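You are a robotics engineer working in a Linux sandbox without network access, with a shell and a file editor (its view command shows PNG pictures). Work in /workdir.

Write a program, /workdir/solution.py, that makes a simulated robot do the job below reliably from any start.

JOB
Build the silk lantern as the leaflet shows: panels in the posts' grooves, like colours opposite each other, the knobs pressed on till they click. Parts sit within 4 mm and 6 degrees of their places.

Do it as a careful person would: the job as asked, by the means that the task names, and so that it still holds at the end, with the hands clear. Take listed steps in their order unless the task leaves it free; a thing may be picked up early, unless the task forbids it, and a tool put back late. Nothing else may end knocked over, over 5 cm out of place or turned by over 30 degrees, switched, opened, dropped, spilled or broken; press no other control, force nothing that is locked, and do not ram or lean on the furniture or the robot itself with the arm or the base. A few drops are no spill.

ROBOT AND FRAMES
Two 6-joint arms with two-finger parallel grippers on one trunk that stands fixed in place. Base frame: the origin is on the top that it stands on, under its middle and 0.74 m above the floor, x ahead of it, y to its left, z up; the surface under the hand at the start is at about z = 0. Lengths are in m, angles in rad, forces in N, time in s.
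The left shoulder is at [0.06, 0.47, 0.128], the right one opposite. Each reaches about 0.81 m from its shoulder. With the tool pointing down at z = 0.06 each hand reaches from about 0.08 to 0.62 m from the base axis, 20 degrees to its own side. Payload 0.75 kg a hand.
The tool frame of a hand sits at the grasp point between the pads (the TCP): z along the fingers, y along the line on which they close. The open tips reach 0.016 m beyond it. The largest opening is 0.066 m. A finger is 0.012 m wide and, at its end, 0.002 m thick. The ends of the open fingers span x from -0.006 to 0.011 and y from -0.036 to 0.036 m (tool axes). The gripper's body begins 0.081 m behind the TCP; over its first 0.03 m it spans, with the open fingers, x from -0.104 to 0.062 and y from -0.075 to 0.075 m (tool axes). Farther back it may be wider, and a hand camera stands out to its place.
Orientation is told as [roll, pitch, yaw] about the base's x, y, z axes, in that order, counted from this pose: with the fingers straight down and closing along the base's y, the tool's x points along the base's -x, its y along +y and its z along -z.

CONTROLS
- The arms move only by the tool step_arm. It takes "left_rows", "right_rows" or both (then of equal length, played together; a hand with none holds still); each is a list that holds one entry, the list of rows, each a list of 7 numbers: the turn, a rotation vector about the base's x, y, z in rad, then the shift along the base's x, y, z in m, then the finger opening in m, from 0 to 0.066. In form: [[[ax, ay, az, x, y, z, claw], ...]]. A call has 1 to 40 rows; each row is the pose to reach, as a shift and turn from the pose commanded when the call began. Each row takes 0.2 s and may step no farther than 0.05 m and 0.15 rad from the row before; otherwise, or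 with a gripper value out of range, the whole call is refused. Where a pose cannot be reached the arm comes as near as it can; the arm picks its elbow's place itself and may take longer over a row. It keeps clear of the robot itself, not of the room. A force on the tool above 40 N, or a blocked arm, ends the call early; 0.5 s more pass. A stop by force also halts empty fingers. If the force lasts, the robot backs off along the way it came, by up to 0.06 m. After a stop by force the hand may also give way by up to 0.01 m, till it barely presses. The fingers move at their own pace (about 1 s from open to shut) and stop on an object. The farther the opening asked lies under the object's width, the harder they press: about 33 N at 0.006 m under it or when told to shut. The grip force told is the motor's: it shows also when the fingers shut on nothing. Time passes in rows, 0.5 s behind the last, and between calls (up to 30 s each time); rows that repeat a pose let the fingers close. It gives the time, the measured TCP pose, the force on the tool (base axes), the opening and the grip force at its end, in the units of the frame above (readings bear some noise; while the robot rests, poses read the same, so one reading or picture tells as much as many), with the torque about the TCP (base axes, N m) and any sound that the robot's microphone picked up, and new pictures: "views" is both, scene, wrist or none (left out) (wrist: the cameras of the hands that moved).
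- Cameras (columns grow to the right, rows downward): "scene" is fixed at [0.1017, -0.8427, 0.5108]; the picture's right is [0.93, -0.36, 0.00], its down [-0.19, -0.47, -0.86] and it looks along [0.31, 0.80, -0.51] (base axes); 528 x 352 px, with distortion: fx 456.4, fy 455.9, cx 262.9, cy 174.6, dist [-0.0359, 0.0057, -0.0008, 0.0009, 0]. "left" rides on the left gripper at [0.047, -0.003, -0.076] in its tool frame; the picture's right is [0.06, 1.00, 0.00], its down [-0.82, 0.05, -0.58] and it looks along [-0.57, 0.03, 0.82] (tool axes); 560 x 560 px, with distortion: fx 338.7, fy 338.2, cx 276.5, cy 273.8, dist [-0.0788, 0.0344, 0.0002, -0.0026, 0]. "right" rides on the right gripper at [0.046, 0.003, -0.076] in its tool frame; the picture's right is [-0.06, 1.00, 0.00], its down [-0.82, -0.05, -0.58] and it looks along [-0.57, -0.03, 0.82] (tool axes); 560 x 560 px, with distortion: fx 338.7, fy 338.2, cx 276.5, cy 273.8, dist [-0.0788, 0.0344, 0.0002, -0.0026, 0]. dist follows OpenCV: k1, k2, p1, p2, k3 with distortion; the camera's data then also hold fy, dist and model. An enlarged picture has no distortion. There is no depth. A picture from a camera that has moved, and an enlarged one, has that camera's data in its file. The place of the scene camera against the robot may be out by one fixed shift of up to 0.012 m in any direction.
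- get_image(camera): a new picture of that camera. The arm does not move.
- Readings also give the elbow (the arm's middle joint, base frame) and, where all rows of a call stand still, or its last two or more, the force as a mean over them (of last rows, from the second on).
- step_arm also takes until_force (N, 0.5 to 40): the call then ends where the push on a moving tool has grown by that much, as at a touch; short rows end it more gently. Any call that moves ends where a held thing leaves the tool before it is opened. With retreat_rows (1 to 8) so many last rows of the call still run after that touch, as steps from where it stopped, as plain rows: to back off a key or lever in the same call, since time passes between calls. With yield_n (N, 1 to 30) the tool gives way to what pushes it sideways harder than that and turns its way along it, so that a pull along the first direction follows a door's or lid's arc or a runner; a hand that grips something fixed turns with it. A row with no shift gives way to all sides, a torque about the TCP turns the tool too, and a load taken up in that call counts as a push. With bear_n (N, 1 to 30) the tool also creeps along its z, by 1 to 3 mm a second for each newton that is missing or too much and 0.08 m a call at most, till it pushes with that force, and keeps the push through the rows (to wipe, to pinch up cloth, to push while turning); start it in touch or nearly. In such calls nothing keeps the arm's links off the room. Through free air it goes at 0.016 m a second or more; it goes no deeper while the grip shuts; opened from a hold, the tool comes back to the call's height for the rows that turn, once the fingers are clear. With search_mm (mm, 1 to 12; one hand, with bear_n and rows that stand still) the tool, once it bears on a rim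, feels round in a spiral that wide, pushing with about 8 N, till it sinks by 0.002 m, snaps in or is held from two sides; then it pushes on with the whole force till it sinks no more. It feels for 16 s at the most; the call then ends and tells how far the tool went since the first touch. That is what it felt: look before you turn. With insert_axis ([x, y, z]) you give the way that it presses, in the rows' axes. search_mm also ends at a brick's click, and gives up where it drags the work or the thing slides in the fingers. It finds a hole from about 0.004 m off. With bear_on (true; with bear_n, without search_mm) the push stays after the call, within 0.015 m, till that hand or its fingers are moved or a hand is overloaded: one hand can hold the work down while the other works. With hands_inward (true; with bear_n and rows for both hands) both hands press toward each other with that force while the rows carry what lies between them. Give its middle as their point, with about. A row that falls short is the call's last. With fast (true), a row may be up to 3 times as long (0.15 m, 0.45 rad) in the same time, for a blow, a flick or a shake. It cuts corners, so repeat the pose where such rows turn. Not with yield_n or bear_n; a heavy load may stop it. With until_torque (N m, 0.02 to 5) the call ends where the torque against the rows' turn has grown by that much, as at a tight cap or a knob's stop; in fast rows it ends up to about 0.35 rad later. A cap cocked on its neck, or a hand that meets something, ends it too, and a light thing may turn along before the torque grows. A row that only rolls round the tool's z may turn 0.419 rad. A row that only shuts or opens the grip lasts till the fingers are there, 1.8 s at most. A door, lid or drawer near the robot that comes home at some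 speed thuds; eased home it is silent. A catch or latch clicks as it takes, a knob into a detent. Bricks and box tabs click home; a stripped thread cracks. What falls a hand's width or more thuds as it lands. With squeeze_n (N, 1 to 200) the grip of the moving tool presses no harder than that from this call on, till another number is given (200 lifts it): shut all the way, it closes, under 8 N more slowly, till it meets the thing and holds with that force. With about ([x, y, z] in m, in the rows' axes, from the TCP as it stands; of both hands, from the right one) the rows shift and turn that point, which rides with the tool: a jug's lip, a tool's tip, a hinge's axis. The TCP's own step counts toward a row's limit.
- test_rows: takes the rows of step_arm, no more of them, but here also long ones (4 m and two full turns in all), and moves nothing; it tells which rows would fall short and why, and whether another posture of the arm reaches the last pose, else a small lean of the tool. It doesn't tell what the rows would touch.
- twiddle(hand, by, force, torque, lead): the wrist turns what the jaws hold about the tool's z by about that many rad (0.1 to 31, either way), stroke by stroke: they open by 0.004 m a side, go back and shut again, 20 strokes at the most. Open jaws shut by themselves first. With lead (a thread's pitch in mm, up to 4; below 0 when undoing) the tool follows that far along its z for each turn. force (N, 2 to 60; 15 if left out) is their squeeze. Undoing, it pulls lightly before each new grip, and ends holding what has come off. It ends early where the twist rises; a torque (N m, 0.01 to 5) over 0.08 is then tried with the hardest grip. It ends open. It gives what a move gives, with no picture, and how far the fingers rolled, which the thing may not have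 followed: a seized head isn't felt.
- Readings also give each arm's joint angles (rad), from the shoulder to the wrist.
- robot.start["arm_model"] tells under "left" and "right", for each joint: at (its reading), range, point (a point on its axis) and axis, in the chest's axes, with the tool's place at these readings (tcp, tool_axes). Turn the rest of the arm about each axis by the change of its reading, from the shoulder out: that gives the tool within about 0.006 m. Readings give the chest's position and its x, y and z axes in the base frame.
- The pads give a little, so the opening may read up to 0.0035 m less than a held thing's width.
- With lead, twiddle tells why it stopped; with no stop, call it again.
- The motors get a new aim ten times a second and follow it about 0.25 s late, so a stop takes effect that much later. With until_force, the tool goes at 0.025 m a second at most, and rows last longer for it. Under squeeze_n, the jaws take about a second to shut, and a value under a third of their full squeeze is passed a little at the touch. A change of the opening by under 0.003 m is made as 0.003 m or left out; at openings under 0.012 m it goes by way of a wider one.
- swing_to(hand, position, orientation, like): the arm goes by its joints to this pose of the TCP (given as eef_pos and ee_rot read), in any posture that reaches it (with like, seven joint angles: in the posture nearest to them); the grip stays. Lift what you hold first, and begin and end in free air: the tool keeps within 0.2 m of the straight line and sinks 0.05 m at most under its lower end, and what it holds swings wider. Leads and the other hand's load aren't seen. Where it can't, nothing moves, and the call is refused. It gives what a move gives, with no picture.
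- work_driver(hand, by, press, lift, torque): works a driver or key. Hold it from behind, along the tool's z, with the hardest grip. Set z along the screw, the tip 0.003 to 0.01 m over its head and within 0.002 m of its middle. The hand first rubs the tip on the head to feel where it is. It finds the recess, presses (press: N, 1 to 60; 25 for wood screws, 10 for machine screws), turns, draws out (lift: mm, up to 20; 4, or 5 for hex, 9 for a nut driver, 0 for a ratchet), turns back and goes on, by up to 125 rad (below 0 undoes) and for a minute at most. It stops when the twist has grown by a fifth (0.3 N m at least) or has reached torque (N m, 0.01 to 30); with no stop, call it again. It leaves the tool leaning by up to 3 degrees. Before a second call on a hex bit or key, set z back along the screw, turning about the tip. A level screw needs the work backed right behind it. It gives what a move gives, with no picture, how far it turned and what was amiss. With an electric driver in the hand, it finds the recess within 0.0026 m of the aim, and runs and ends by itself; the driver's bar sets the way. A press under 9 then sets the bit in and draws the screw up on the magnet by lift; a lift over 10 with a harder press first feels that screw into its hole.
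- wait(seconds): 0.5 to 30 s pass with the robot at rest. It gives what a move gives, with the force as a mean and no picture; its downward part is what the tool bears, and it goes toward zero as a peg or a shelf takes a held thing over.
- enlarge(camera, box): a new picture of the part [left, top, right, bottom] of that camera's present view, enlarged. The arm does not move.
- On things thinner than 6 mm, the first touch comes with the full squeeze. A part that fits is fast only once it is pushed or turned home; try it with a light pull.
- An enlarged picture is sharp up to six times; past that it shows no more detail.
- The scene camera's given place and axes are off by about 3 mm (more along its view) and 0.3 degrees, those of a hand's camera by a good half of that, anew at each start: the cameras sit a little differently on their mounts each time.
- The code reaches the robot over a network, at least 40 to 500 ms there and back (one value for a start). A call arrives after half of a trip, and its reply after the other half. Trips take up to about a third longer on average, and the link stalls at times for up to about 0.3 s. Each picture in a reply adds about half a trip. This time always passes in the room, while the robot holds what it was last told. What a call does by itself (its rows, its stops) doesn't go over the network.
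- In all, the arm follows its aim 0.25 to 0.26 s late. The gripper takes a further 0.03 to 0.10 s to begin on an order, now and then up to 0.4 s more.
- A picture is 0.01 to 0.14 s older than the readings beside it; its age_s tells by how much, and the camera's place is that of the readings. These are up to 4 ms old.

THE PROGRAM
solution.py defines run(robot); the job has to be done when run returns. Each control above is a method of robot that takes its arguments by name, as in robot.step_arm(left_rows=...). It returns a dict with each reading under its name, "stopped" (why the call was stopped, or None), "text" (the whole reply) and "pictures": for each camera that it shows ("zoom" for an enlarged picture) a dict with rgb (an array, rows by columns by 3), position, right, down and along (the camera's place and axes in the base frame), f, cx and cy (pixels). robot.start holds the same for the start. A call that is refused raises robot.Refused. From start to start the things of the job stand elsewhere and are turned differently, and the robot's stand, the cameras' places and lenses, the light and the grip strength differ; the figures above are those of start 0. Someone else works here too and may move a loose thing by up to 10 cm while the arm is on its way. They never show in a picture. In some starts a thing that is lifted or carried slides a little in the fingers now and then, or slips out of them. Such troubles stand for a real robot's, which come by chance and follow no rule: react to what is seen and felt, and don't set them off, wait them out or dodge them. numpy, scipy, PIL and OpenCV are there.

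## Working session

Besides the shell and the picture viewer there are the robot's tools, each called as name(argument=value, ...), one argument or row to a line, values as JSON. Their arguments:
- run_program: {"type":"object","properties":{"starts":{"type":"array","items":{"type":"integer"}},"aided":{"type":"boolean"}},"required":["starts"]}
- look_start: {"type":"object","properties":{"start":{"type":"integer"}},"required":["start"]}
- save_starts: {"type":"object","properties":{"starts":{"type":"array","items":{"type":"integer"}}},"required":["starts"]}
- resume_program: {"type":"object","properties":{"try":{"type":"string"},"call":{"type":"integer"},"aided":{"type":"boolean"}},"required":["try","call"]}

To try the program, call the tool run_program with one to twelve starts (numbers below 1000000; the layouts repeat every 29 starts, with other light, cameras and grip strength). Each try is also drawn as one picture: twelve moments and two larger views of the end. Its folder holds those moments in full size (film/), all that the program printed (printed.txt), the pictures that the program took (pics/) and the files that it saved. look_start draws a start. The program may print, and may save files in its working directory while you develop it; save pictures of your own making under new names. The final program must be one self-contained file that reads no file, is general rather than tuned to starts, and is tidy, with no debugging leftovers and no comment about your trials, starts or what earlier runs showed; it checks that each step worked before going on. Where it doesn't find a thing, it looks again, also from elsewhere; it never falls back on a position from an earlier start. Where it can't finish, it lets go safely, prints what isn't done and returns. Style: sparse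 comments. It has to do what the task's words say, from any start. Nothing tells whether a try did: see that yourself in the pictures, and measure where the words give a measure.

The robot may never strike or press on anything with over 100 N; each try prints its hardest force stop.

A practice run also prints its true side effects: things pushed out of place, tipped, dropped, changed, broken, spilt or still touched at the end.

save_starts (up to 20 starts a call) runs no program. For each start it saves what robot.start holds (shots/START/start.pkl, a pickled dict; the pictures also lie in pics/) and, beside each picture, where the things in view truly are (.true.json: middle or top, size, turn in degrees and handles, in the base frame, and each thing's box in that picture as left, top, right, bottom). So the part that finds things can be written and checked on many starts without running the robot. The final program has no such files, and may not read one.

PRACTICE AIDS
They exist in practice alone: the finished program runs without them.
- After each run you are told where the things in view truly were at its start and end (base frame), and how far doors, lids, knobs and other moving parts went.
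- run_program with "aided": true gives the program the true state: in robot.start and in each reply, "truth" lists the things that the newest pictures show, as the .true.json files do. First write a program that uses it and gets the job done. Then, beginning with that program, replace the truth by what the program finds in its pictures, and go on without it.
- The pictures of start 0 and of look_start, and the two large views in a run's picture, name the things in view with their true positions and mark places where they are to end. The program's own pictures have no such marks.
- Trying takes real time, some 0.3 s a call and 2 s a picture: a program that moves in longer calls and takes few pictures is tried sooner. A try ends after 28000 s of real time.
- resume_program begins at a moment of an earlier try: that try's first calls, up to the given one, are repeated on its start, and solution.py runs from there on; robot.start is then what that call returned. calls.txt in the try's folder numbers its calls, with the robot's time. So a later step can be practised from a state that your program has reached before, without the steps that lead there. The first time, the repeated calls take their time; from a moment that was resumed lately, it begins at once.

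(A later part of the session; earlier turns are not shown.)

```bash
cd /workdir && cat src/p2_vision.py
```

```text
# ---------------------------------------------------------------- the estimate

class Node:
    """A frame whose pose in its parent is being estimated."""

    def __init__(self, world, name, parent, T, sigma=(), shape=None):
        self.name, self.parent, self.T, self.shape = name, parent, T, shape
        self.part = world.grow(sigma)
        world.nodes.append(self)

    def local(self):
        return self.T

    def pose(self):
        return self.local() if self.parent is None else self.parent.pose() @ self.local()

    def own_twists(self):
        return adjoint(self.pose())

    def twists(self, size):
        J = np.zeros((6, size)) if self.parent is None else self.parent.twists(size)
        if self.part.stop > self.part.start:
            J[:, self.part] = self.own_twists()
        return J

    def nudge(self, d):
        self.T = self.T @ pose(d[3:], rot_of(d[:3]))

    def within(self, other):
        return self is other or (self.parent is not None and self.parent.within(other))


class ToolNode(Node):
    """The true tool: joint offsets, sag under gravity and loose play on top of the readings."""

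    OFFSET = np.array([1.2, 1.0, 1.0, 2.6, 2.0, 2.4]) * DEG
    SAG = np.array([0.8, 0.8, 0.8, 1.0]) * DEG
    PLAY = np.array([0.06, 0.05, 0.06, 0.12, 0.12, 0.12]) * DEG

    def __init__(self, world, name, parent, chain, q):
        super().__init__(world, name, parent, np.zeros(16), np.r_[self.OFFSET, self.SAG, self.PLAY])
        self.chain, self.q = chain, q

    def loads(self, q):
        """The weight that joints 1 to 4 bear, about 1 at most."""
        T, axes, points = self.chain.links(q)
        masses = np.array([(points[1] + points[2]) / 2, (points[2] + points[3]) / 2, points[3] + 0.09 * T[:3, 2]])
        arms = masses[None] - points[1:5, None]
        moments = axes[1:5, None, 1] * arms[..., 0] - axes[1:5, None, 0] * arms[..., 1]
        return (moments * [[0.8, 1.0, 1.2], [0, 2.2, 2.6], [0, 0, 11], [0, 0, 11]]).sum(1)

    def terms(self, q):
        return np.c_[np.eye(6), np.eye(6)[:, 1:5] * self.loads(q), np.eye(6)]

    def true_joints(self, q):
        return q + self.terms(q) @ self.T

    def local(self):
        return self.chain.forward(self.true_joints(self.q))

    def own_twists(self):
        _, axes, points = self.chain.links(self.true_joints(self.q))
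        return adjoint(self.parent.pose()) @ np.r_[axes.T, np.cross(points, axes).T] @ self.terms(self.q)

    def nudge(self, d):
        self.T = self.T + d

    def pose_at(self, q):
        return self.parent.pose() @ self.chain.forward(self.true_joints(q))

    def joints_for(self, T, margin=None):
        """The readings at which the tool truly has this pose."""
        true = self.chain.solve(inv(self.parent.pose()) @ T)
        q = true - self.terms(true) @ self.T
        q = true - self.terms(q) @ self.T
        fits = margin is None or (self.chain.room(q) >= margin and true[2] > self.chain.bend + 0.1)
        return q if fits else None


class World:
    def __init__(self):
        self.nodes, self.P, self.keep_out = [], np.zeros((0, 0)), {}

    def grow(self, sigma):
        n = len(self.P)
        self.P = np.pad(self.P, (0, len(sigma)))
        self.P[n:, n:] = np.diag(np.square(sigma))
        return slice(n, len(self.P))

    def place(self, node, parent, T, sigma):
        """Starts afresh with a node at the pose T in this parent."""
        node.parent, node.T = parent, T
        self.P[node.part] = self.P[:, node.part] = 0
        self.P[node.part, node.part] = np.diag(np.square(sigma))

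    def doubt(self, node, sigma, about=None):
        """Widens a node's uncertainty; about is the frame of sigma, as a pose in the node."""
        A = np.eye(6) if about is None else adjoint(about)
        self.P[node.part, node.part] += A @ np.diag(np.square(sigma)) @ A.T

    def joints_moved(self, tool, q):
        keep = np.exp(-np.abs(q - tool.q) / 0.02 - norm(q - tool.q) / 0.3)
        play = slice(tool.part.stop - 6, tool.part.stop)
        self.P[play] *= keep[:, None]
        self.P[:, play] *= keep
        self.P[play, play] += np.diag((1 - keep ** 2) * tool.PLAY ** 2)
        tool.T = np.r_[tool.T[:-6], tool.T[-6:] * keep]
        tool.q = q

    def nudge(self, d):
        for node in self.nodes:
            if d[node.part].any():
                node.nudge(d[node.part])

    def snapshot(self):
        return self.P.copy(), [(node, node.parent, node.T, node.shape) for node in self.nodes]

    def restore(self, saved):
        self.P[:len(saved[0]), :len(saved[0])] = saved[0]
        for node, node.parent, node.T, node.shape in saved[1]:
            pass

    def relative(self, node, to):
        """How the state moves a node as seen from another, in that one's axes."""
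        return adjoint(inv(to.pose())) @ (node.twists(len(self.P)) - to.twists(len(self.P)))

    def bodies(self):
        return [node for node in self.nodes if node.shape is not None]


# ---------------------------------------------------------------- pictures

# Lightness, redness and yellowness of log colours, against the table top.
TONE = np.array([[1 / 3, 1 / 3, 1 / 3], [2.5, -2.5, 0], [0, 1.5, -1.5]])
LOOKS = np.array([[0, 0, 0], [-0.65, 0.2, -0.1], [-0.5, 0.3, 1.0], [0.15, -0.2, -0.17], [-0.2, 0.5, 0.7],
                  [-0.35, 0.76, -0.48], [-0.55, -1.25, -0.28], [-1.2, -0.28, -0.3], [0, 0, 0], [-0.4, 0, -0.4]])


def above(value, limit, soft):
    return np.clip((value - limit) / (2 * soft) + 0.5, 0, 1)


def likeness(tones, stuff):
    light, red, yellow = np.moveaxis(tones, -1, 0)
    rosy = red - yellow
    if stuff in (TABLE, PINE):
        return above(0.13, np.abs(rosy), 0.04) * above(yellow, -0.1, 0.04) * above(0.3, yellow, 0.1)
    if stuff == WOOD:
        return above(rosy, 0.12, 0.05) * above(0.75, rosy, 0.1) * above(-0.03, light, 0.05)
    if stuff in (BRASS, FLAME):
        return above(yellow, 0.35, 0.15) * above(0.1, rosy, 0.1) * above(red, -0.5, 0.1)
    if stuff == WAX:
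        return above(-0.09, yellow, 0.04) * above(light, -0.3, 0.15) * above(0.16, np.abs(rosy), 0.05)
    if stuff == SILK:
        return np.maximum(likeness(tones, PINK), likeness(tones, TEAL))
    if stuff == PINK:
        return above(rosy, 0.75, 0.15) * above(-0.1, yellow, 0.1)
    if stuff == TEAL:
        return above(-0.6, red, 0.15) * above(0.1, yellow, 0.1)
    return above(-0.5, light, 0.15) * above(0.14, rosy, 0.05) * above(-0.12, yellow, 0.05)


class View:
    def __init__(self, picture, camera):
        self.camera, self.rgb = camera, np.ascontiguousarray(picture['rgb'])
        self.image = self.rgb.astype(np.float32) + 10
        self.f = np.array([picture['f'], picture.get('fy', picture['f'])], float)
        self.c = np.array([picture['cx'], picture['cy']], float)
        self.k = np.array(picture.get('dist', np.zeros(5)), float)
        self.size = np.array(self.rgb.shape[1::-1])
        self.slopes, self.maps = {}, {}
        self.q = camera.parent.q
        self.tones = np.log(self.image) @ TONE.T.astype(np.float32)

    def pose(self):
        return self.camera.parent.pose_at(self.q) @ self.camera.T

    def balance(self, world):
        """Notes what the fingers hide, and takes the table's colour as zero."""
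        grid = np.stack(np.meshgrid(*(np.arange(2, n, 4) for n in self.size)), -1)
        rays, bodies, T = self.rays(grid.reshape(-1, 2)), world.bodies(), self.pose()
        depth, who, _ = cast(bodies, T, rays, -1.5 * MM)
        robot = np.array([b.shape.stuff[0] == BLACK or b.within(self.camera.parent) for b in bodies] + [False])[who]
        self.open = cv2.resize((~robot).reshape(grid.shape[:2]).astype(np.float32), tuple(self.size))
        x, y, _ = apply(T, rays * depth[:, None]).T
        tones = self.tones[2::4, 2::4].reshape(-1, 3)[(who < 0) & (x > 0.1) & (x < 0.52) & (np.abs(y + 0.17) < 0.38)]
        known = self.camera.table
        if len(known) >= 3:
            tones = tones[norm(tones[:, 1:] - np.median(known, 0)[1:]) < 0.15]
        if len(tones) > 400:
            middle = np.median(tones, 0)
            middle = np.median(tones[np.argsort(norm(tones - middle))[:len(tones) * 2 // 3]], 0)
            known.append(middle)
        self.tones = self.tones - np.float32(known[-1] if known else np.median(self.tones, (0, 1)))
        return self

    def map(self, stuff):
        if stuff not in self.maps:
            self.maps[stuff] = likeness(cv2.GaussianBlur(self.tones, (0, 0), 0.8), stuff).astype(np.float32)
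        return self.maps[stuff]

    def distort(self, xy):
        x, y, k = xy[..., 0], xy[..., 1], self.k
        r2 = x * x + y * y
        g = 1 + k[0] * r2 + k[1] * r2 * r2
        return np.stack([x * g + 2 * k[2] * x * y + k[3] * (r2 + 2 * x * x),
                         y * g + k[2] * (r2 + 2 * y * y) + 2 * k[3] * x * y], -1)

    def pixels(self, points):
        """From points in the camera's axes."""
        return self.distort(np.clip(points[..., :2] / np.maximum(points[..., 2:], 1e-3), -3, 3)) * self.f + self.c

    def rays(self, pixels):
        xy = seen = (np.asarray(pixels, float) - self.c) / self.f
        for _ in range(5):
            xy = xy + seen - self.distort(xy)
        return np.concatenate([xy, np.ones_like(xy[..., :1])], -1)

    def inside(self, pixels, margin=4):
        return ((pixels >= margin) & (pixels <= self.size - 1 - margin)).all(-1)

    def slope(self, blur):
        if blur not in self.slopes:
            tones = cv2.GaussianBlur(self.tones, (0, 0), blur)
            self.slopes[blur] = [cv2.Sobel(tones, cv2.CV_32F, *d, scale=blur * 2.5 / 8) for d in ((1, 0), (0, 1))]
        return self.slopes[blur]


def pick_up(image, pixels):
    pixels = pixels.astype(np.float32)
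    return cv2.remap(image, pixels[..., 0], pixels[..., 1], cv2.INTER_LINEAR, borderMode=cv2.BORDER_REPLICATE)


def cast(bodies, camera_pose, rays, shrink=0.0):
    """Depth, body number and material that each ray meets first; the table's number is -1."""
    down = -(rays @ camera_pose[2, :3])
    depth = np.where(down > 1e-3, (camera_pose[2, 3] + 2 * MM) / np.maximum(down, 1e-3), 9.0)
    who, stuff = np.full(len(rays), -1), np.full(len(rays), TABLE)
    along = unit(rays)
    for number, body in enumerate(bodies):
        T, shape = inv(body.pose()) @ camera_pose, body.shape
        middle = (shape.middle - T[:3, 3]) @ T[:3, :3]
        near = np.flatnonzero(middle @ middle - np.maximum(along @ middle, 0) ** 2 < shape.radius ** 2)
        if not len(near):
            continue
        out = shape.planes[..., :3] @ T[:3, 3] + shape.planes[..., 3] + shrink
        rate = (rays[near] @ T[:3, :3].T @ shape.planes[..., :3].reshape(-1, 3).T).reshape(-1, *out.shape) + 1e-12
        t = -out / rate
        enter, leave = np.where(rate < 0, t, -9).max(2), np.where(rate > 0, t, 9).min(2)
        enter = np.where((enter < leave) & (enter > 0.02), enter, 9)
        hit = enter.min(1) < depth[near]
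        depth[near[hit]], who[near[hit]] = enter.min(1)[hit], number
        stuff[near[hit]] = shape.stuff[enter.argmin(1)[hit]]
    return depth, who, stuff


def segments(shape, T):
    """The shape's edges and outlines for a pose T in the camera, with a group number for each."""
    rows, groups = [shape.edges], [np.arange(len(shape.edges))]
    for points, slack in shape.rounds:
        seen = apply(T, points)
        if seen[:, 2].min() > 0.01:
            hull = points[cv2.convexHull((seen[:, :2] / seen[:, 2:]).astype(np.float32), returnPoints=False)[:, 0]]
            rows.append(np.c_[hull, np.roll(hull, -1, 0), np.tile([0, 0, 0, slack, 0, 1], (len(hull), 1))])
            run = (np.roll(hull, -1, 0) - hull) @ T[:2, :3].T
            groups.append(sum(map(len, groups)) + ((np.arctan2(run[:, 1], run[:, 0]) + np.pi) // 1.6).astype(int))
    return np.concatenate(rows), np.concatenate(groups)


class Marks:
    """Points on the edges of one body that a view should show."""

    def __init__(self, world, view, body, gap=5.0, clear=3.0):
        self.view, self.body = view, body
        camera = view.camera.pose()
        T = inv(camera) @ body.pose()
        rows, groups = segments(body.shape, T)
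        a, b = apply(T, rows[:, :3]), apply(T, rows[:, 3:6])
        length = np.minimum(norm(view.pixels(a) - view.pixels(b)), 2000) / gap
        ends = np.cumsum(length)
        at = np.arange(0.5, ends[-1] if len(ends) else 0)
        e = np.searchsorted(ends, at)
        t = 1 - (ends[e] - at) / length[e]
        za, zb = np.maximum(a[e, 2], 0.01), np.maximum(b[e, 2], 0.01)
        t = t * za / (t * za + (1 - t) * zb)
        rows, groups = rows[e], groups[e]
        points = rows[:, :3] + t[:, None] * (rows[:, 3:6] - rows[:, :3])
        seen = apply(T, points)
        pixels = view.pixels(seen)
        keep = view.inside(pixels, 5) & (seen[:, 2] > 0.02)
        rows, groups, points, seen, pixels = (v[keep] for v in (rows, groups, points, seen, pixels))
        along = unit(view.pixels(seen + 0.1 * MM * unit(rows[:, 3:6] - rows[:, :3]) @ T[:3, :3].T) - pixels)
        normal = along[:, ::-1] * (-1, 1)

        bodies = world.bodies()
        me = bodies.index(body)
        depth = seen[:, 2]
        free = cast(bodies, camera, seen / depth[:, None], 0.25 * MM)[0] > depth - 1.2 * MM
        sides = np.concatenate([pixels - clear * normal, pixels + clear * normal])
        far, who, stuff = (v.reshape(2, -1) for v in cast(bodies, camera, view.rays(sides)))
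        free &= ~((who != me) & (far < depth - 3 * MM)).any(0) & (who == me).any(0)
        free &= (rows[:, 10] == 0) | ((who == me).all(0) & (stuff[0] != stuff[1]))
        expect = LOOKS[stuff[1]] - LOOKS[stuff[0]]
        darker = ((view.pixels(seen + 0.1 * MM * rows[:, 6:9] @ T[:3, :3].T) - pixels) * normal).sum(1)
        hinted = (stuff[0] == stuff[1]) & rows[:, 6:9].any(1)
        expect[hinted] = np.outer(-np.sign(darker[hinted]), X)
        self.points, self.normal, self.groups = points[free], normal[free], groups[free]
        self.expect, self.slack = unit(expect[free]), (rows[:, 9] * view.f[0] / depth)[free]
        self.signed = self.expect.any(1)
        self.share = np.bincount(self.groups)[self.groups] * rows[free, 11] if free.any() else np.zeros(0)

    def __len__(self):
        return len(self.points)

    def project(self):
        """Pixels, and how they move with a twist of the body in the camera's axes."""
        p = apply(inv(self.view.camera.pose()) @ self.body.pose(), self.points)
        x, y, w = p[:, 0] / p[:, 2], p[:, 1] / p[:, 2], 1 / p[:, 2]
        J = np.array([[-x * y, 1 + x * x, -y, w, 0 * w, -x * w], [-1 - y * y, x * y, x, 0 * w, w, -y * w]])
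        return self.view.pixels(p), J.transpose(2, 0, 1) * self.view.f[0]

    def strength(self, step, chosen=slice(None)):
        """step holds the change of tone across each mark, marks first."""
        size = norm(step)
        ahead = (step * self.expect[chosen, None]).sum(-1)
        return np.where(self.signed[chosen, None], np.maximum(ahead, 0.2 * size), size)

    def measure(self, reach):
        """Finds the edges that cross each mark's normal within reach (px)."""
        self.origin = self.project()[0]
        steps = np.arange(-reach - 2, reach + 3)
        line = self.origin[:, None] + steps[:, None] * self.normal[:, None]
        along = self.normal[:, None, ::-1] * (1, -1)
        colours = sum(pick_up(self.view.image, line + o * along) for o in (-2, -0.7, 0.7, 2)) / 4
        level = cv2.GaussianBlur(colours, (9, 1), 2)
        g = self.strength(((colours[:, 2:] - colours[:, :-2]) / level[:, 1:-1]) @ TONE.T)
        before, peak, after = g[:, :-2], g[:, 1:-1], g[:, 2:]
        top = (peak >= before) & (peak > after) & self.view.inside(line[:, 2:-2], 2)
        self.offsets = steps[2:-2] + np.where(top, 0.5 * (before - after) / np.minimum(before - 2 * peak + after, -1e-6), 0)
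        self.weights = top * peak ** 3 / (peak ** 3 + 0.11 ** 3) * (0.6 + 0.4 * np.tanh(2 * peak))

    def match(self, width):
        """Each mark's miss and its weight, at this tolerance (px)."""
        pixels, J = self.project()
        miss = self.offsets - ((pixels - self.origin) * self.normal).sum(1)[:, None]
        w = self.weights * np.exp(-0.5 * miss ** 2 / (width ** 2 + self.slack ** 2)[:, None])
        total = w.sum(1)
        self.quality = w.max(1)
        return (w * miss).sum(1) / (total + 1e-9), total / (total + 0.15), np.einsum('ni,nij->nj', self.normal, J)

    def information(self, width):
        miss, weight, J = self.match(width)
        weight = weight / (0.4 ** 2 + 0.5 * self.share * (0.15 ** 2 + self.slack ** 2))
        return J.T @ (J * weight[:, None]), J.T @ (weight * miss)

    def search(self, cover, rounds=5, count=900):
        """The twist, drawn from the covariance cover, that lays the marks best on the picture's edges."""
        chosen = RNG.permutation(len(self))[:110]
        pixels, J = (v[chosen] for v in self.project())
        values, vectors = np.linalg.eigh(cover)
        root = vectors * np.sqrt(np.maximum(values, 0))
        J = J @ root
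        scale, axes = np.linalg.eigh(np.einsum('nij,nik->jk', J, J) / len(J))
        scale = np.sqrt(np.maximum(scale, 1e-6))
        normal = self.normal[chosen, None]
        z = RNG.normal(size=(3 * count, 6)) * np.where(scale > 1.5, 1.3, 0)
        z[0] = 0
        for blur in np.array([5.0, 3.0, 3.0, 1.6, 1.6])[-rounds:]:
            at = pixels[:, None] + (J @ axes @ z.T).transpose(0, 2, 1)
            gx, gy = (pick_up(s, at) for s in self.view.slope(blur))
            across, lengthwise = gx * normal[..., :1] + gy * normal[..., 1:], gx * normal[..., 1:] - gy * normal[..., :1]
            g = np.maximum(self.strength(across, chosen) - 0.7 * norm(lengthwise), 0)
            score = (g / (g + 0.25)).mean(0) - 0.004 * (z ** 2).sum(1)
            best = z[np.argsort(-score)[:count // 20]]
            z = np.repeat(best, 20, 0)
            z[1:] += RNG.normal(size=(len(z) - 1, 6)) * np.minimum(0.5 * blur / scale, 0.6)
        return root @ axes @ best[0]


def fit(world, views, bodies):
    """Fits the bodies to the views. Gives, for each, the share of its marks that lie on edges and their number."""
    size = len(world.P)
    moved, eye = np.zeros(size), np.eye(size)

    def settle(marks, widths, P, moved):
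        for width in widths:
            H, g = np.zeros((size, size)), np.zeros(size)
            for m in marks:
                A = world.relative(m.body, m.view.camera)
                h, pull = m.information(width)
                H += A.T @ h @ A
                g += A.T @ pull
            d = np.linalg.solve(eye + P @ H, P @ g - moved)
            world.nudge(d)
            moved = moved + d
        P = np.linalg.solve(eye + P @ H, P)
        return (P + P.T) / 2, moved

    P = world.P
    for view, body in itertools.product(views, bodies):
        m = Marks(world, view, body)
        if len(m) < 8:
            continue
        A = world.relative(body, view.camera)
        cover, J = A @ P @ A.T, m.project()[1]
        doubt = np.sqrt(np.einsum('nij,jk,nik->', J, cover, J) / len(m))
        d = np.zeros(size)
        if doubt > 2.5:
            d = P @ A.T @ np.linalg.solve(cover + 1e-14 * np.eye(6), m.search(cover, 5 if doubt > 8 else 4))
            world.nudge(d)
            m = Marks(world, view, body)
        if len(m):
            m.measure(8)
            P, d = settle([m], (2.2, 1.6, 1.2, 1.0), P, d)
        moved += d
    marks = [m for m in (Marks(world, view, body) for view in views for body in bodies) if len(m)]
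    for m in marks:
        m.measure(5)
    if marks:
        world.P, _ = settle(marks, (1.2, 0.9, 0.7, 0.7), world.P, moved)
    found = {}
    for body in bodies:
        mine = [m for m in marks if m.body is body]
        for m in mine:
            m.match(1.0)
        quality = np.concatenate([m.quality for m in mine] + [[]])
        found[body] = (float((quality > 0.25).mean()) if len(quality) else 0.0, len(quality))
    return found


def colour_match(world, view, body):
    """The share of the body's expected pixels that have its colours, and how many pixels those are."""
    T = view.pose()
    seen = apply(inv(T) @ body.pose(), body.shape.cloud)
    if seen[:, 2].max() < 0.02:
        return 0.0, 0
    pixels = view.pixels(seen[seen[:, 2] > 0.01])
    low, high = np.clip([pixels.min(0), pixels.max(0)], 0, view.size - 1)
    pixels, bodies = RNG.uniform(low, high, (1200, 2)), world.bodies()
    _, who, stuff = cast(bodies, T, view.rays(pixels), 0.5 * MM)
    mine = who == bodies.index(body)
    total = sum(pick_up(view.map(s), pixels[None, mine & (stuff == s)]).sum() for s in set(stuff[mine]))
    return total / max(mine.sum(), 1), int(mine.mean() * np.prod(high - low))


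# ---------------------------------------------------------------- finding things on the table

CELL = 2.5 * MM


def pattern(parts, heights, only=None):
    """Level cuts through (shape, pose) parts: where the chief material is (+) and just is not (-)."""
    reach = int((max(norm(apply(T, shape.cloud)[:, :2]).max() for shape, T in parts) + 0.022) / CELL)
    grid = np.stack(np.meshgrid(*[np.arange(-reach, reach + 1) * CELL] * 2), -1)
    cuts = []
    for z in heights:
        points = np.concatenate([grid, np.full((*grid.shape[:2], 1), z)], -1)
        gap = np.concatenate([(apply(inv(T), points) @ shape.planes[..., :3].transpose(0, 2, 1)[:, None]
                               + shape.planes[:, None, None, :, 3]).max(-1) for shape, T in parts])
        stuffs = np.concatenate([shape.stuff for shape, _ in parts])
        gap = {s: gap[stuffs == s].min(0) for s in set(stuffs) if only in (None, s)}
        areas = {s: g < (-1.5 * MM if g.min() < -4 * MM else 1.3 * MM) for s, g in gap.items()}
        stuff, inner = max(areas.items(), key=lambda item: item[1].sum())
        away = cv2.distanceTransform((~inner).astype(np.uint8), cv2.DIST_L2, 5) * CELL
        outer = (away > 7 * MM) & (away < 18 * MM)
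        cuts.append((stuff, z, (inner / inner.sum() - outer / outer.sum()).astype(np.float32)))
    return cuts


class Plan:
    """The views laid over each other on level planes."""

    def __init__(self, views, low=(0.0, -0.66), high=(0.76, 0.32)):
        self.views, self.cuts = views, {}
        self.grid = np.stack(np.meshgrid(*(np.arange(a, b, CELL) for a, b in zip(low, high))), -1).astype(np.float32)
        self.barred = self.grid[..., 1] > 0.25

    def level(self, z):
        return np.concatenate([self.grid, np.full_like(self.grid[..., :1], z)], -1)

    def bar(self, shape, T):
        self.barred |= shape.distance(apply(inv(T), self.level(5 * MM))) < 0

    def cut(self, stuff, z):
        if (stuff, z) not in self.cuts:
            total, count = 0, 0
            for view in self.views:
                seen = apply(inv(view.pose()), self.level(z))
                pixels = view.pixels(seen)
                weight = view.inside(pixels, 2) * (seen[..., 2] > 0.05) * pick_up(view.open, pixels)
                total, count = total + weight * pick_up(view.map(stuff), pixels), count + weight
            self.cuts[stuff, z] = (total / np.maximum(count + 0.3 * (len(self.views) > 1), 1)).astype(np.float32)
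        return self.cuts[stuff, z]

    def search(self, cuts, yaws=(0.0,), count=6, apart=0.025):
        """The best places for a pattern, as (score, pose)."""
        scores = np.zeros((len(yaws), *self.grid.shape[:2]), np.float32)
        for stuff, z, kernel in cuts:
            for score, yaw in zip(scores, yaws):
                turn = cv2.getRotationMatrix2D((len(kernel) // 2,) * 2, -yaw / DEG, 1)
                score += cv2.filter2D(self.cut(stuff, z), -1, cv2.warpAffine(kernel, turn, kernel.shape),
                                      borderType=cv2.BORDER_CONSTANT) / len(cuts)
        best, found = np.where(self.barred, -9, scores.max(0)), []
        for _ in range(count):
            i, j = np.unravel_index(best.argmax(), best.shape)
            found.append((float(best[i, j]), pose(np.r_[self.grid[i, j], 0], rot_z(yaws[scores[:, i, j].argmax()]))))
            best[norm(self.grid - self.grid[i, j]) < apart] = -9
        return found
```

```bash
cd /workdir && cat src/p3_arm.py
```

```text
# ---------------------------------------------------------------- the arms

WIDE = 0.066
FAR = 0.05


def read_pose(reply, side):
    return pose(reply[side + '_eef_pos'], Rotation.from_euler('xyz', reply[side + '_ee_rot']).as_matrix() @ TOOL_DOWN)


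def picture_pose(picture):
    U, _, V = np.linalg.svd(np.array([picture['right'], picture['down'], picture['along']], float).T)
    return pose(picture['position'], U @ V)


def gaps(shape, poses, others):
    """The distance, up to FAR, from a shape at each of these poses to the other (shape, pose) pairs."""
    gap = np.full(len(poses), FAR)
    for other, T in others:
        rel = inv(T) @ poses
        R, p = rel[:, :3, :3], rel[:, :3, 3]
        near = other.distance(R @ shape.middle + p) < shape.radius + FAR
        near[near] = shape.distance(((other.middle - p[near])[:, None] @ R[near])[:, 0]) < other.radius + FAR if near.any() else []
        if near.any():
            R, p = R[near], p[near, None]
            both = np.minimum(other.distance(shape.cloud @ R.transpose(0, 2, 1) + p).min(1),
                              shape.distance((other.cloud - p) @ R).min(1))
            gap[near] = np.minimum(gap[near], both)
    return gap


class Arm:
    """Moves one arm by joint angles, leading each joint by as much as weight and friction hold it back."""

    STICK = np.array([2.8, 6.9, 4.8, 3.6, 3.5, 2.8]) * 1e-3
    DROOP = np.array([0, 20.0, 7.5, 8.5, 7.0, 0]) * 1e-3

    def __init__(self, robot, world, side):
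        self.robot, self.world, self.side = robot, world, side
        self.chain = Chain(robot.start, side)
        self.command, self.in_step = read_pose(robot.start, side), False
        self.q = self.chain.solve(self.command)
        stand = Node(world, 'stand', None, pose(), spread(0.3, 2.5))
        self.tool = ToolNode(world, side, stand, self.chain, self.q)
        mount = inv(self.command) @ picture_pose(robot.start['pictures'][side])
        self.camera = Node(world, 'camera', self.tool, mount, spread(0.2, (1.8, 1.8, 3)))
        self.camera.table = []
        self.fingers = [Node(world, 'finger', self.tool, pose(), shape=finger_shape(s)) for s in (-1, 1)]
        self.palm = Node(world, 'palm', self.tool, pose(), shape=palm_shape())
        self.links = [Node(world, 'link', None, pose(), shape=plain_shape((-42, -45, -45), (42, 45, 300), BLACK)) for _ in 'ab']
        self.learned, self.way = np.zeros((2, 6)), np.zeros(6)
        self.claw, self.held = WIDE, None
        self.note(robot.start)

    def note(self, reply):
        self.reply = reply
        q = self.chain.solve(read_pose(reply, self.side))
        self.world.joints_moved(self.tool, q)
        self.stand_at(q, reply[self.side + '_opening'])

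    def stand_at(self, q, opening):
        self.q = self.tool.q = q
        self.opening = opening
        for sign, finger in zip((-1, 1), self.fingers):
            finger.T = pose(Y * sign * opening / 2)
        for link, T in zip(self.links, self.link_poses(q)):
            link.T = T

    @contextlib.contextmanager
    def imagine(self, q, opening):
        before = self.q, self.opening
        self.stand_at(q, opening)
        try:
            yield
        finally:
            self.stand_at(*before)

    def link_poses(self, q):
        _, axes, points = self.chain.links(q)
        along = unit(points[2:4] - points[1:3])
        return [pose(p, np.c_[np.cross(axes[1], z), axes[1], z]) for p, z in zip(points[1:3], along)]

    def pose(self):
        return self.tool.pose()

    def lead(self, q, way):
        droop = np.r_[0, self.tool.loads(q), 0] * self.DROOP
        learned = self.learned.mean(0) + way * (self.learned[1] - self.learned[0]) / 2
        return way * (self.STICK + 0.32 * np.abs(droop)) - droop + learned

    def resume(self):
        """Sets the commanded pose anew, since it is unknown at the start and after a stop."""
        T = self.chain.forward(self.q + self.lead(self.q, 0))
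        angles = Rotation.from_matrix(T[:3, :3] @ TOOL_DOWN.T).as_euler('xyz')
        try:
            self.note(self.robot.swing_to(hand=self.side, position=T[:3, 3].tolist(), orientation=angles.tolist(),
                                          like=list(self.reply[self.side + '_joint angles'])))
        except self.robot.Refused:
            return
        self.command, self.in_step = T, not self.reply['stopped']

    def send(self, commands, **options):
        """Plays commanded joint angles, a row each. False if the call was stopped."""
        commands = self.spaced(commands)
        for first in range(0, len(commands), 40):
            poses = [self.chain.forward(q) for q in commands[first:first + 40]]
            back = self.command[:3, :3].T
            rows = [np.r_[turn_of(T[:3, :3] @ back), T[:3, 3] - self.command[:3, 3], self.claw].tolist() for T in poses]
            self.note(self.robot.step_arm(**{self.side + '_rows': [rows]}, **options))
            self.command = poses[-1]
            if self.reply['stopped'] or 'out of reach' in self.reply['text']:
                self.command, self.in_step = read_pose(self.reply, self.side), False
                return False
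        return True

    def spaced(self, commands):
        """Adds rows wherever one would step too far."""
        out, last = [], self.chain.solve(self.command)
        for q in commands:
            A, B = self.chain.forward(last), self.chain.forward(q)
            count = max(norm(B[:3, 3] - A[:3, 3]) / 0.042, norm(turn_of(inv(A) @ B)) / 0.13, np.abs(q - last).max() / 0.13, 1)
            out += list(np.linspace(last, q, int(np.ceil(count)) + 1)[1:])
            last = q
        return out

    def follow(self, path, step=0.03, learn=0.5, rest=0, **options):
        """Goes through the joint angles of path in rows of at most step (m), easing in and out."""
        points = [self.q]
        for q in path:
            A, B = self.chain.forward(points[-1]), self.chain.forward(q)
            count = max(norm(B[:3, 3] - A[:3, 3]) / step, norm(q - points[-1]) / min(0.11, 8 * step), 1)
            leg = np.linspace(points[-1], q, int(np.ceil(count)) + 1)
            if step > 0.012 and np.abs(leg[1] - leg[0]).max() > 0.02 and len(path) < 8:
                leg = np.r_[leg[:1], [0.6 * leg[0] + 0.4 * leg[1]], leg[1:-1], q + np.outer((0.45, 0.15, 0), leg[-2] - q)]
            points += list(leg[1:])
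        way, commands = self.way, []
        for before, q in zip(points, points[1:]):
            way = np.clip(way + (q - before) / 0.8e-3, -1, 1)
            commands.append(q + self.lead(q, way))
        self.way = way
        arrived = self.send(commands + commands[-1:] * rest, **options)
        if arrived and self.in_step:
            miss = learn * np.clip(points[-1] - self.q, -0.012, 0.012) * np.abs(way)
            self.learned = np.clip(self.learned + miss * np.where(np.array([way < 0, way > 0]), 1, 0.3), -0.02, 0.02)
        return arrived

    def grip(self, claw, squeeze=200):
        self.claw = claw
        self.note(self.robot.step_arm(**{self.side + '_rows': [[[0, 0, 0, 0, 0, 0, claw]] * 2]}, squeeze_n=squeeze))

    def straight(self, T, step=0.012, **options):
        """Moves the tool along a straight line, as far as it reaches."""
        A = self.pose()
        for share in (1, 0.8, 0.6, 0.4, 0.2):
            path = self.line(A, blend(A, T, share), -0.03)
            if path is not None:
                return self.follow(path[1:], step, **options) and share == 1
        return False

    def rise(self, height, step=0.012):
        return self.straight(shifted(self.pose(), Z * height), step, learn=0)

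    def settle(self, T, points, within, tries=8):
        """Comes down on the pose T until these points of the tool are near their places, seen from above.

        Each joint arrives the way that it will go on, which is the only way to beat its friction.
        """
        q = self.tool.joints_for(T)
        down = q - self.tool.joints_for(shifted(T, Z * 4 * MM))
        back = q - np.sign(down) * np.maximum(np.abs(down), 0.005)
        for count in range(tries):
            self.follow([back, back, q], step=0.0015, learn=0.7 if count < 2 else 0.45)
            miss = apply(self.pose(), points) - apply(T, points)
            if norm(miss[:, :2]).max() < within * (1 + 0.08 * count):
                break
        return norm(miss[:, :2]).max()

    def look(self):
        self.view = View(self.robot.get_image(camera=self.side)['pictures'][self.side], self.camera).balance(self.world)
        return self.view

    def zoom(self, points, least=110):
        """An enlarged picture round these points, or None if they are out of view."""
        seen = apply(inv(self.camera.pose()), points)
        pixels = self.view.pixels(seen)
        pixels = pixels[self.view.inside(pixels, 0) & (seen[:, 2] > 0)]
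        if not len(pixels):
            return None
        size = np.clip(np.ptp(pixels, axis=0).max() + 30, least, self.view.size.min())
        corner = np.clip((pixels.min(0) + pixels.max(0) - size) / 2, 0, self.view.size - size)
        box = [int(v) for v in (*corner, *(corner + size))]
        view = View(self.robot.enlarge(camera=self.side, box=box)['pictures']['zoom'], self.camera)
        return view.balance(self.world)

    # ------------------------------------------------------------ free paths

    def clearance(self, qs, ignore=(), opening=None, load=None, floor=0.0):
        """How far the arm is from everything at each of these joint angles. load is (body, its pose in the tool)."""
        if load is None and self.held and self.held not in ignore:
            load = self.held, self.held.T
        tools = np.array([self.tool.pose_at(q) for q in qs])
        links = np.array([self.link_poses(q) for q in qs])
        half = (self.opening if opening is None else opening) / 2
        parts = [(f.shape, tools @ pose(Y * sign * half), 0) for f, sign in zip(self.fingers, (-1, 1))]
        parts += [(self.palm.shape, tools, 6 * MM), (self.links[1].shape, links[:, 1], 10 * MM)]
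        if load:
            parts.append((load[0].shape, tools @ load[1], 0))
        others = [(b.shape, b.pose()) for b in self.world.bodies()
                  if not (b.within(self.tool) or b in self.links or b in ignore or (load and b is load[0]))]
        others += self.world.keep_out.values()
        gap = np.full(len(qs), FAR)
        for shape, poses, extra in parts:
            lowest = (poses[:, 2, :3] @ shape.cloud.T).min(1) + poses[:, 2, 3]
            gap = np.minimum(gap, np.minimum(gaps(shape, poses, others), lowest - floor) - extra)
        return gap

    def route(self, goal, margin=0.022):
        """A joint path to the goal that keeps clear of things, and high where it can."""
        ends = np.array([self.q, goal])
        for floor in (0.07, 0.03, 0.0):
            if (self.clearance(ends, floor=floor) >= np.minimum(self.clearance(ends), margin)).all():
                break
        start_gap, goal_gap = self.clearance(ends, floor=floor)

        def free(a, b):
            qs = np.linspace(a, b, int(norm(a - b) / 0.035) + 2)
            need = np.minimum(start_gap - MM + 0.04 * norm(qs - ends[0]), goal_gap - MM + 0.04 * norm(qs - ends[1]))
            need = np.minimum(need, margin)
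            return all((self.clearance(qs[k::4], floor=floor) >= need[k::4]).all() for k in (2, 0, 1, 3) if k < len(qs))

        if free(*ends):
            return [goal]
        trees = [[[self.q]], [[goal]]]
        for count in range(600):
            mine, other = trees[count % 2], trees[1 - count % 2]
            if count < 40 or RNG.random() < 0.3:
                T = self.chain.forward(mine[RNG.integers(len(mine))][-1])
                q = self.chain.solve(shifted(T, RNG.normal(size=3) * 0.03 + Z * RNG.uniform(0, 0.15)))
            else:
                q = ends[0] + RNG.random() * (ends[1] - ends[0]) + RNG.normal(size=6) * 0.4
            q = np.clip(q, self.chain.low + 0.06, self.chain.high - 0.06)
            branch = min(mine, key=lambda path: norm(path[-1] - q))
            q = branch[-1] + (q - branch[-1]) * min(1, 0.6 / (norm(q - branch[-1]) + 1e-9))
            if not free(branch[-1], q):
                continue
            mine.append(branch + [q])
            rest = min(other, key=lambda path: norm(path[-1] - q))
            if free(q, rest[-1]):
                path = (mine[-1] + rest[::-1])[::1 if count % 2 == 0 else -1]
                short = path[:1]
                while len(path) > 1:
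                    k = next(k for k in range(len(path) - 1, 0, -1) if k == 1 or free(path[0], path[k]))
                    path = path[k:]
                    short.append(path[0])
                return short[1:]
        raise Trouble('no free way for the %s arm' % self.side)

    def travel(self, goal):
        if not self.in_step:
            self.resume()
        return self.follow(self.route(goal), learn=0.25)

    def strain(self, T):
        """How awkward a pose is for the arm; infinite where it is out of reach."""
        true = self.chain.solve(inv(self.tool.parent.pose()) @ T)
        q = true - self.tool.T[:6]
        room = np.minimum(q - self.chain.low, self.chain.high - q)
        if room.min() < 0.035:
            return np.inf
        return np.exp(-room / (0.1, 0.1, 0.15, 0.1, 0.08, 0.15)).sum() + 0.1 * q[3] ** 2 + 0.02 * q[5] ** 2

    def line(self, A, B, margin=0.0):
        """Joint angles along a straight line of the tool, or None where it is out of reach."""
        count = int(max(norm(B[:3, 3] - A[:3, 3]) / 0.015, norm(turn_of(inv(A) @ B)) / 0.1)) + 1
        qs = [self.tool.joints_for(blend(A, B, t), margin) for t in np.linspace(0, 1, count + 1)]
        if any(q is None for q in qs) or np.abs(np.diff(qs, axis=0)).max() > 0.5:
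            return None
        return qs

    def viewpoint(self, target, distance, way=-Z, within=30 * DEG, floor=0.07, ignore=()):
        """Joint angles from which the camera sees the target along about this way."""
        aim = self.camera.T[:3, :3] @ unit([0, -0.2, 1])
        out = target - self.chain.shoulder
        found = []
        for lean, side, roll, scale in RNG.uniform((-1.4, -0.5, -2.9, 0.88), (0.3, 0.5, 2.9, 1.12), (900, 4)):
            R = rot_z(np.arctan2(out[1], out[0])) @ rot_y(lean) @ rot_x(side) @ rot_z(roll) @ TOOL_DOWN
            off = np.arccos(np.clip(R @ aim @ unit(way), -1, 1))
            if off < within:
                q = self.tool.joints_for(pose(target - R @ (aim * distance * scale + self.camera.T[:3, 3]), R), 0.1)
                if q is not None:
                    found.append((2 * off + 0.35 * norm(q - self.q) + 2 * abs(scale - 1), q))
        for _, q in sorted(found, key=lambda pair: pair[0])[:60]:
            if self.clearance([q], floor=floor)[0] > 0.03 and self.sees(q, target, ignore):
                return q
        return None

    def sees(self, q, target, ignore):
        camera = self.tool.pose_at(q) @ self.camera.T
        others = [b for b in self.world.bodies() if not (b.within(self.tool) or b in self.links or b in ignore)]
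        ray = apply(inv(camera), target)
        return cast(others, camera, ray[None] / ray[2])[0][0] > ray[2] - 0.015
```

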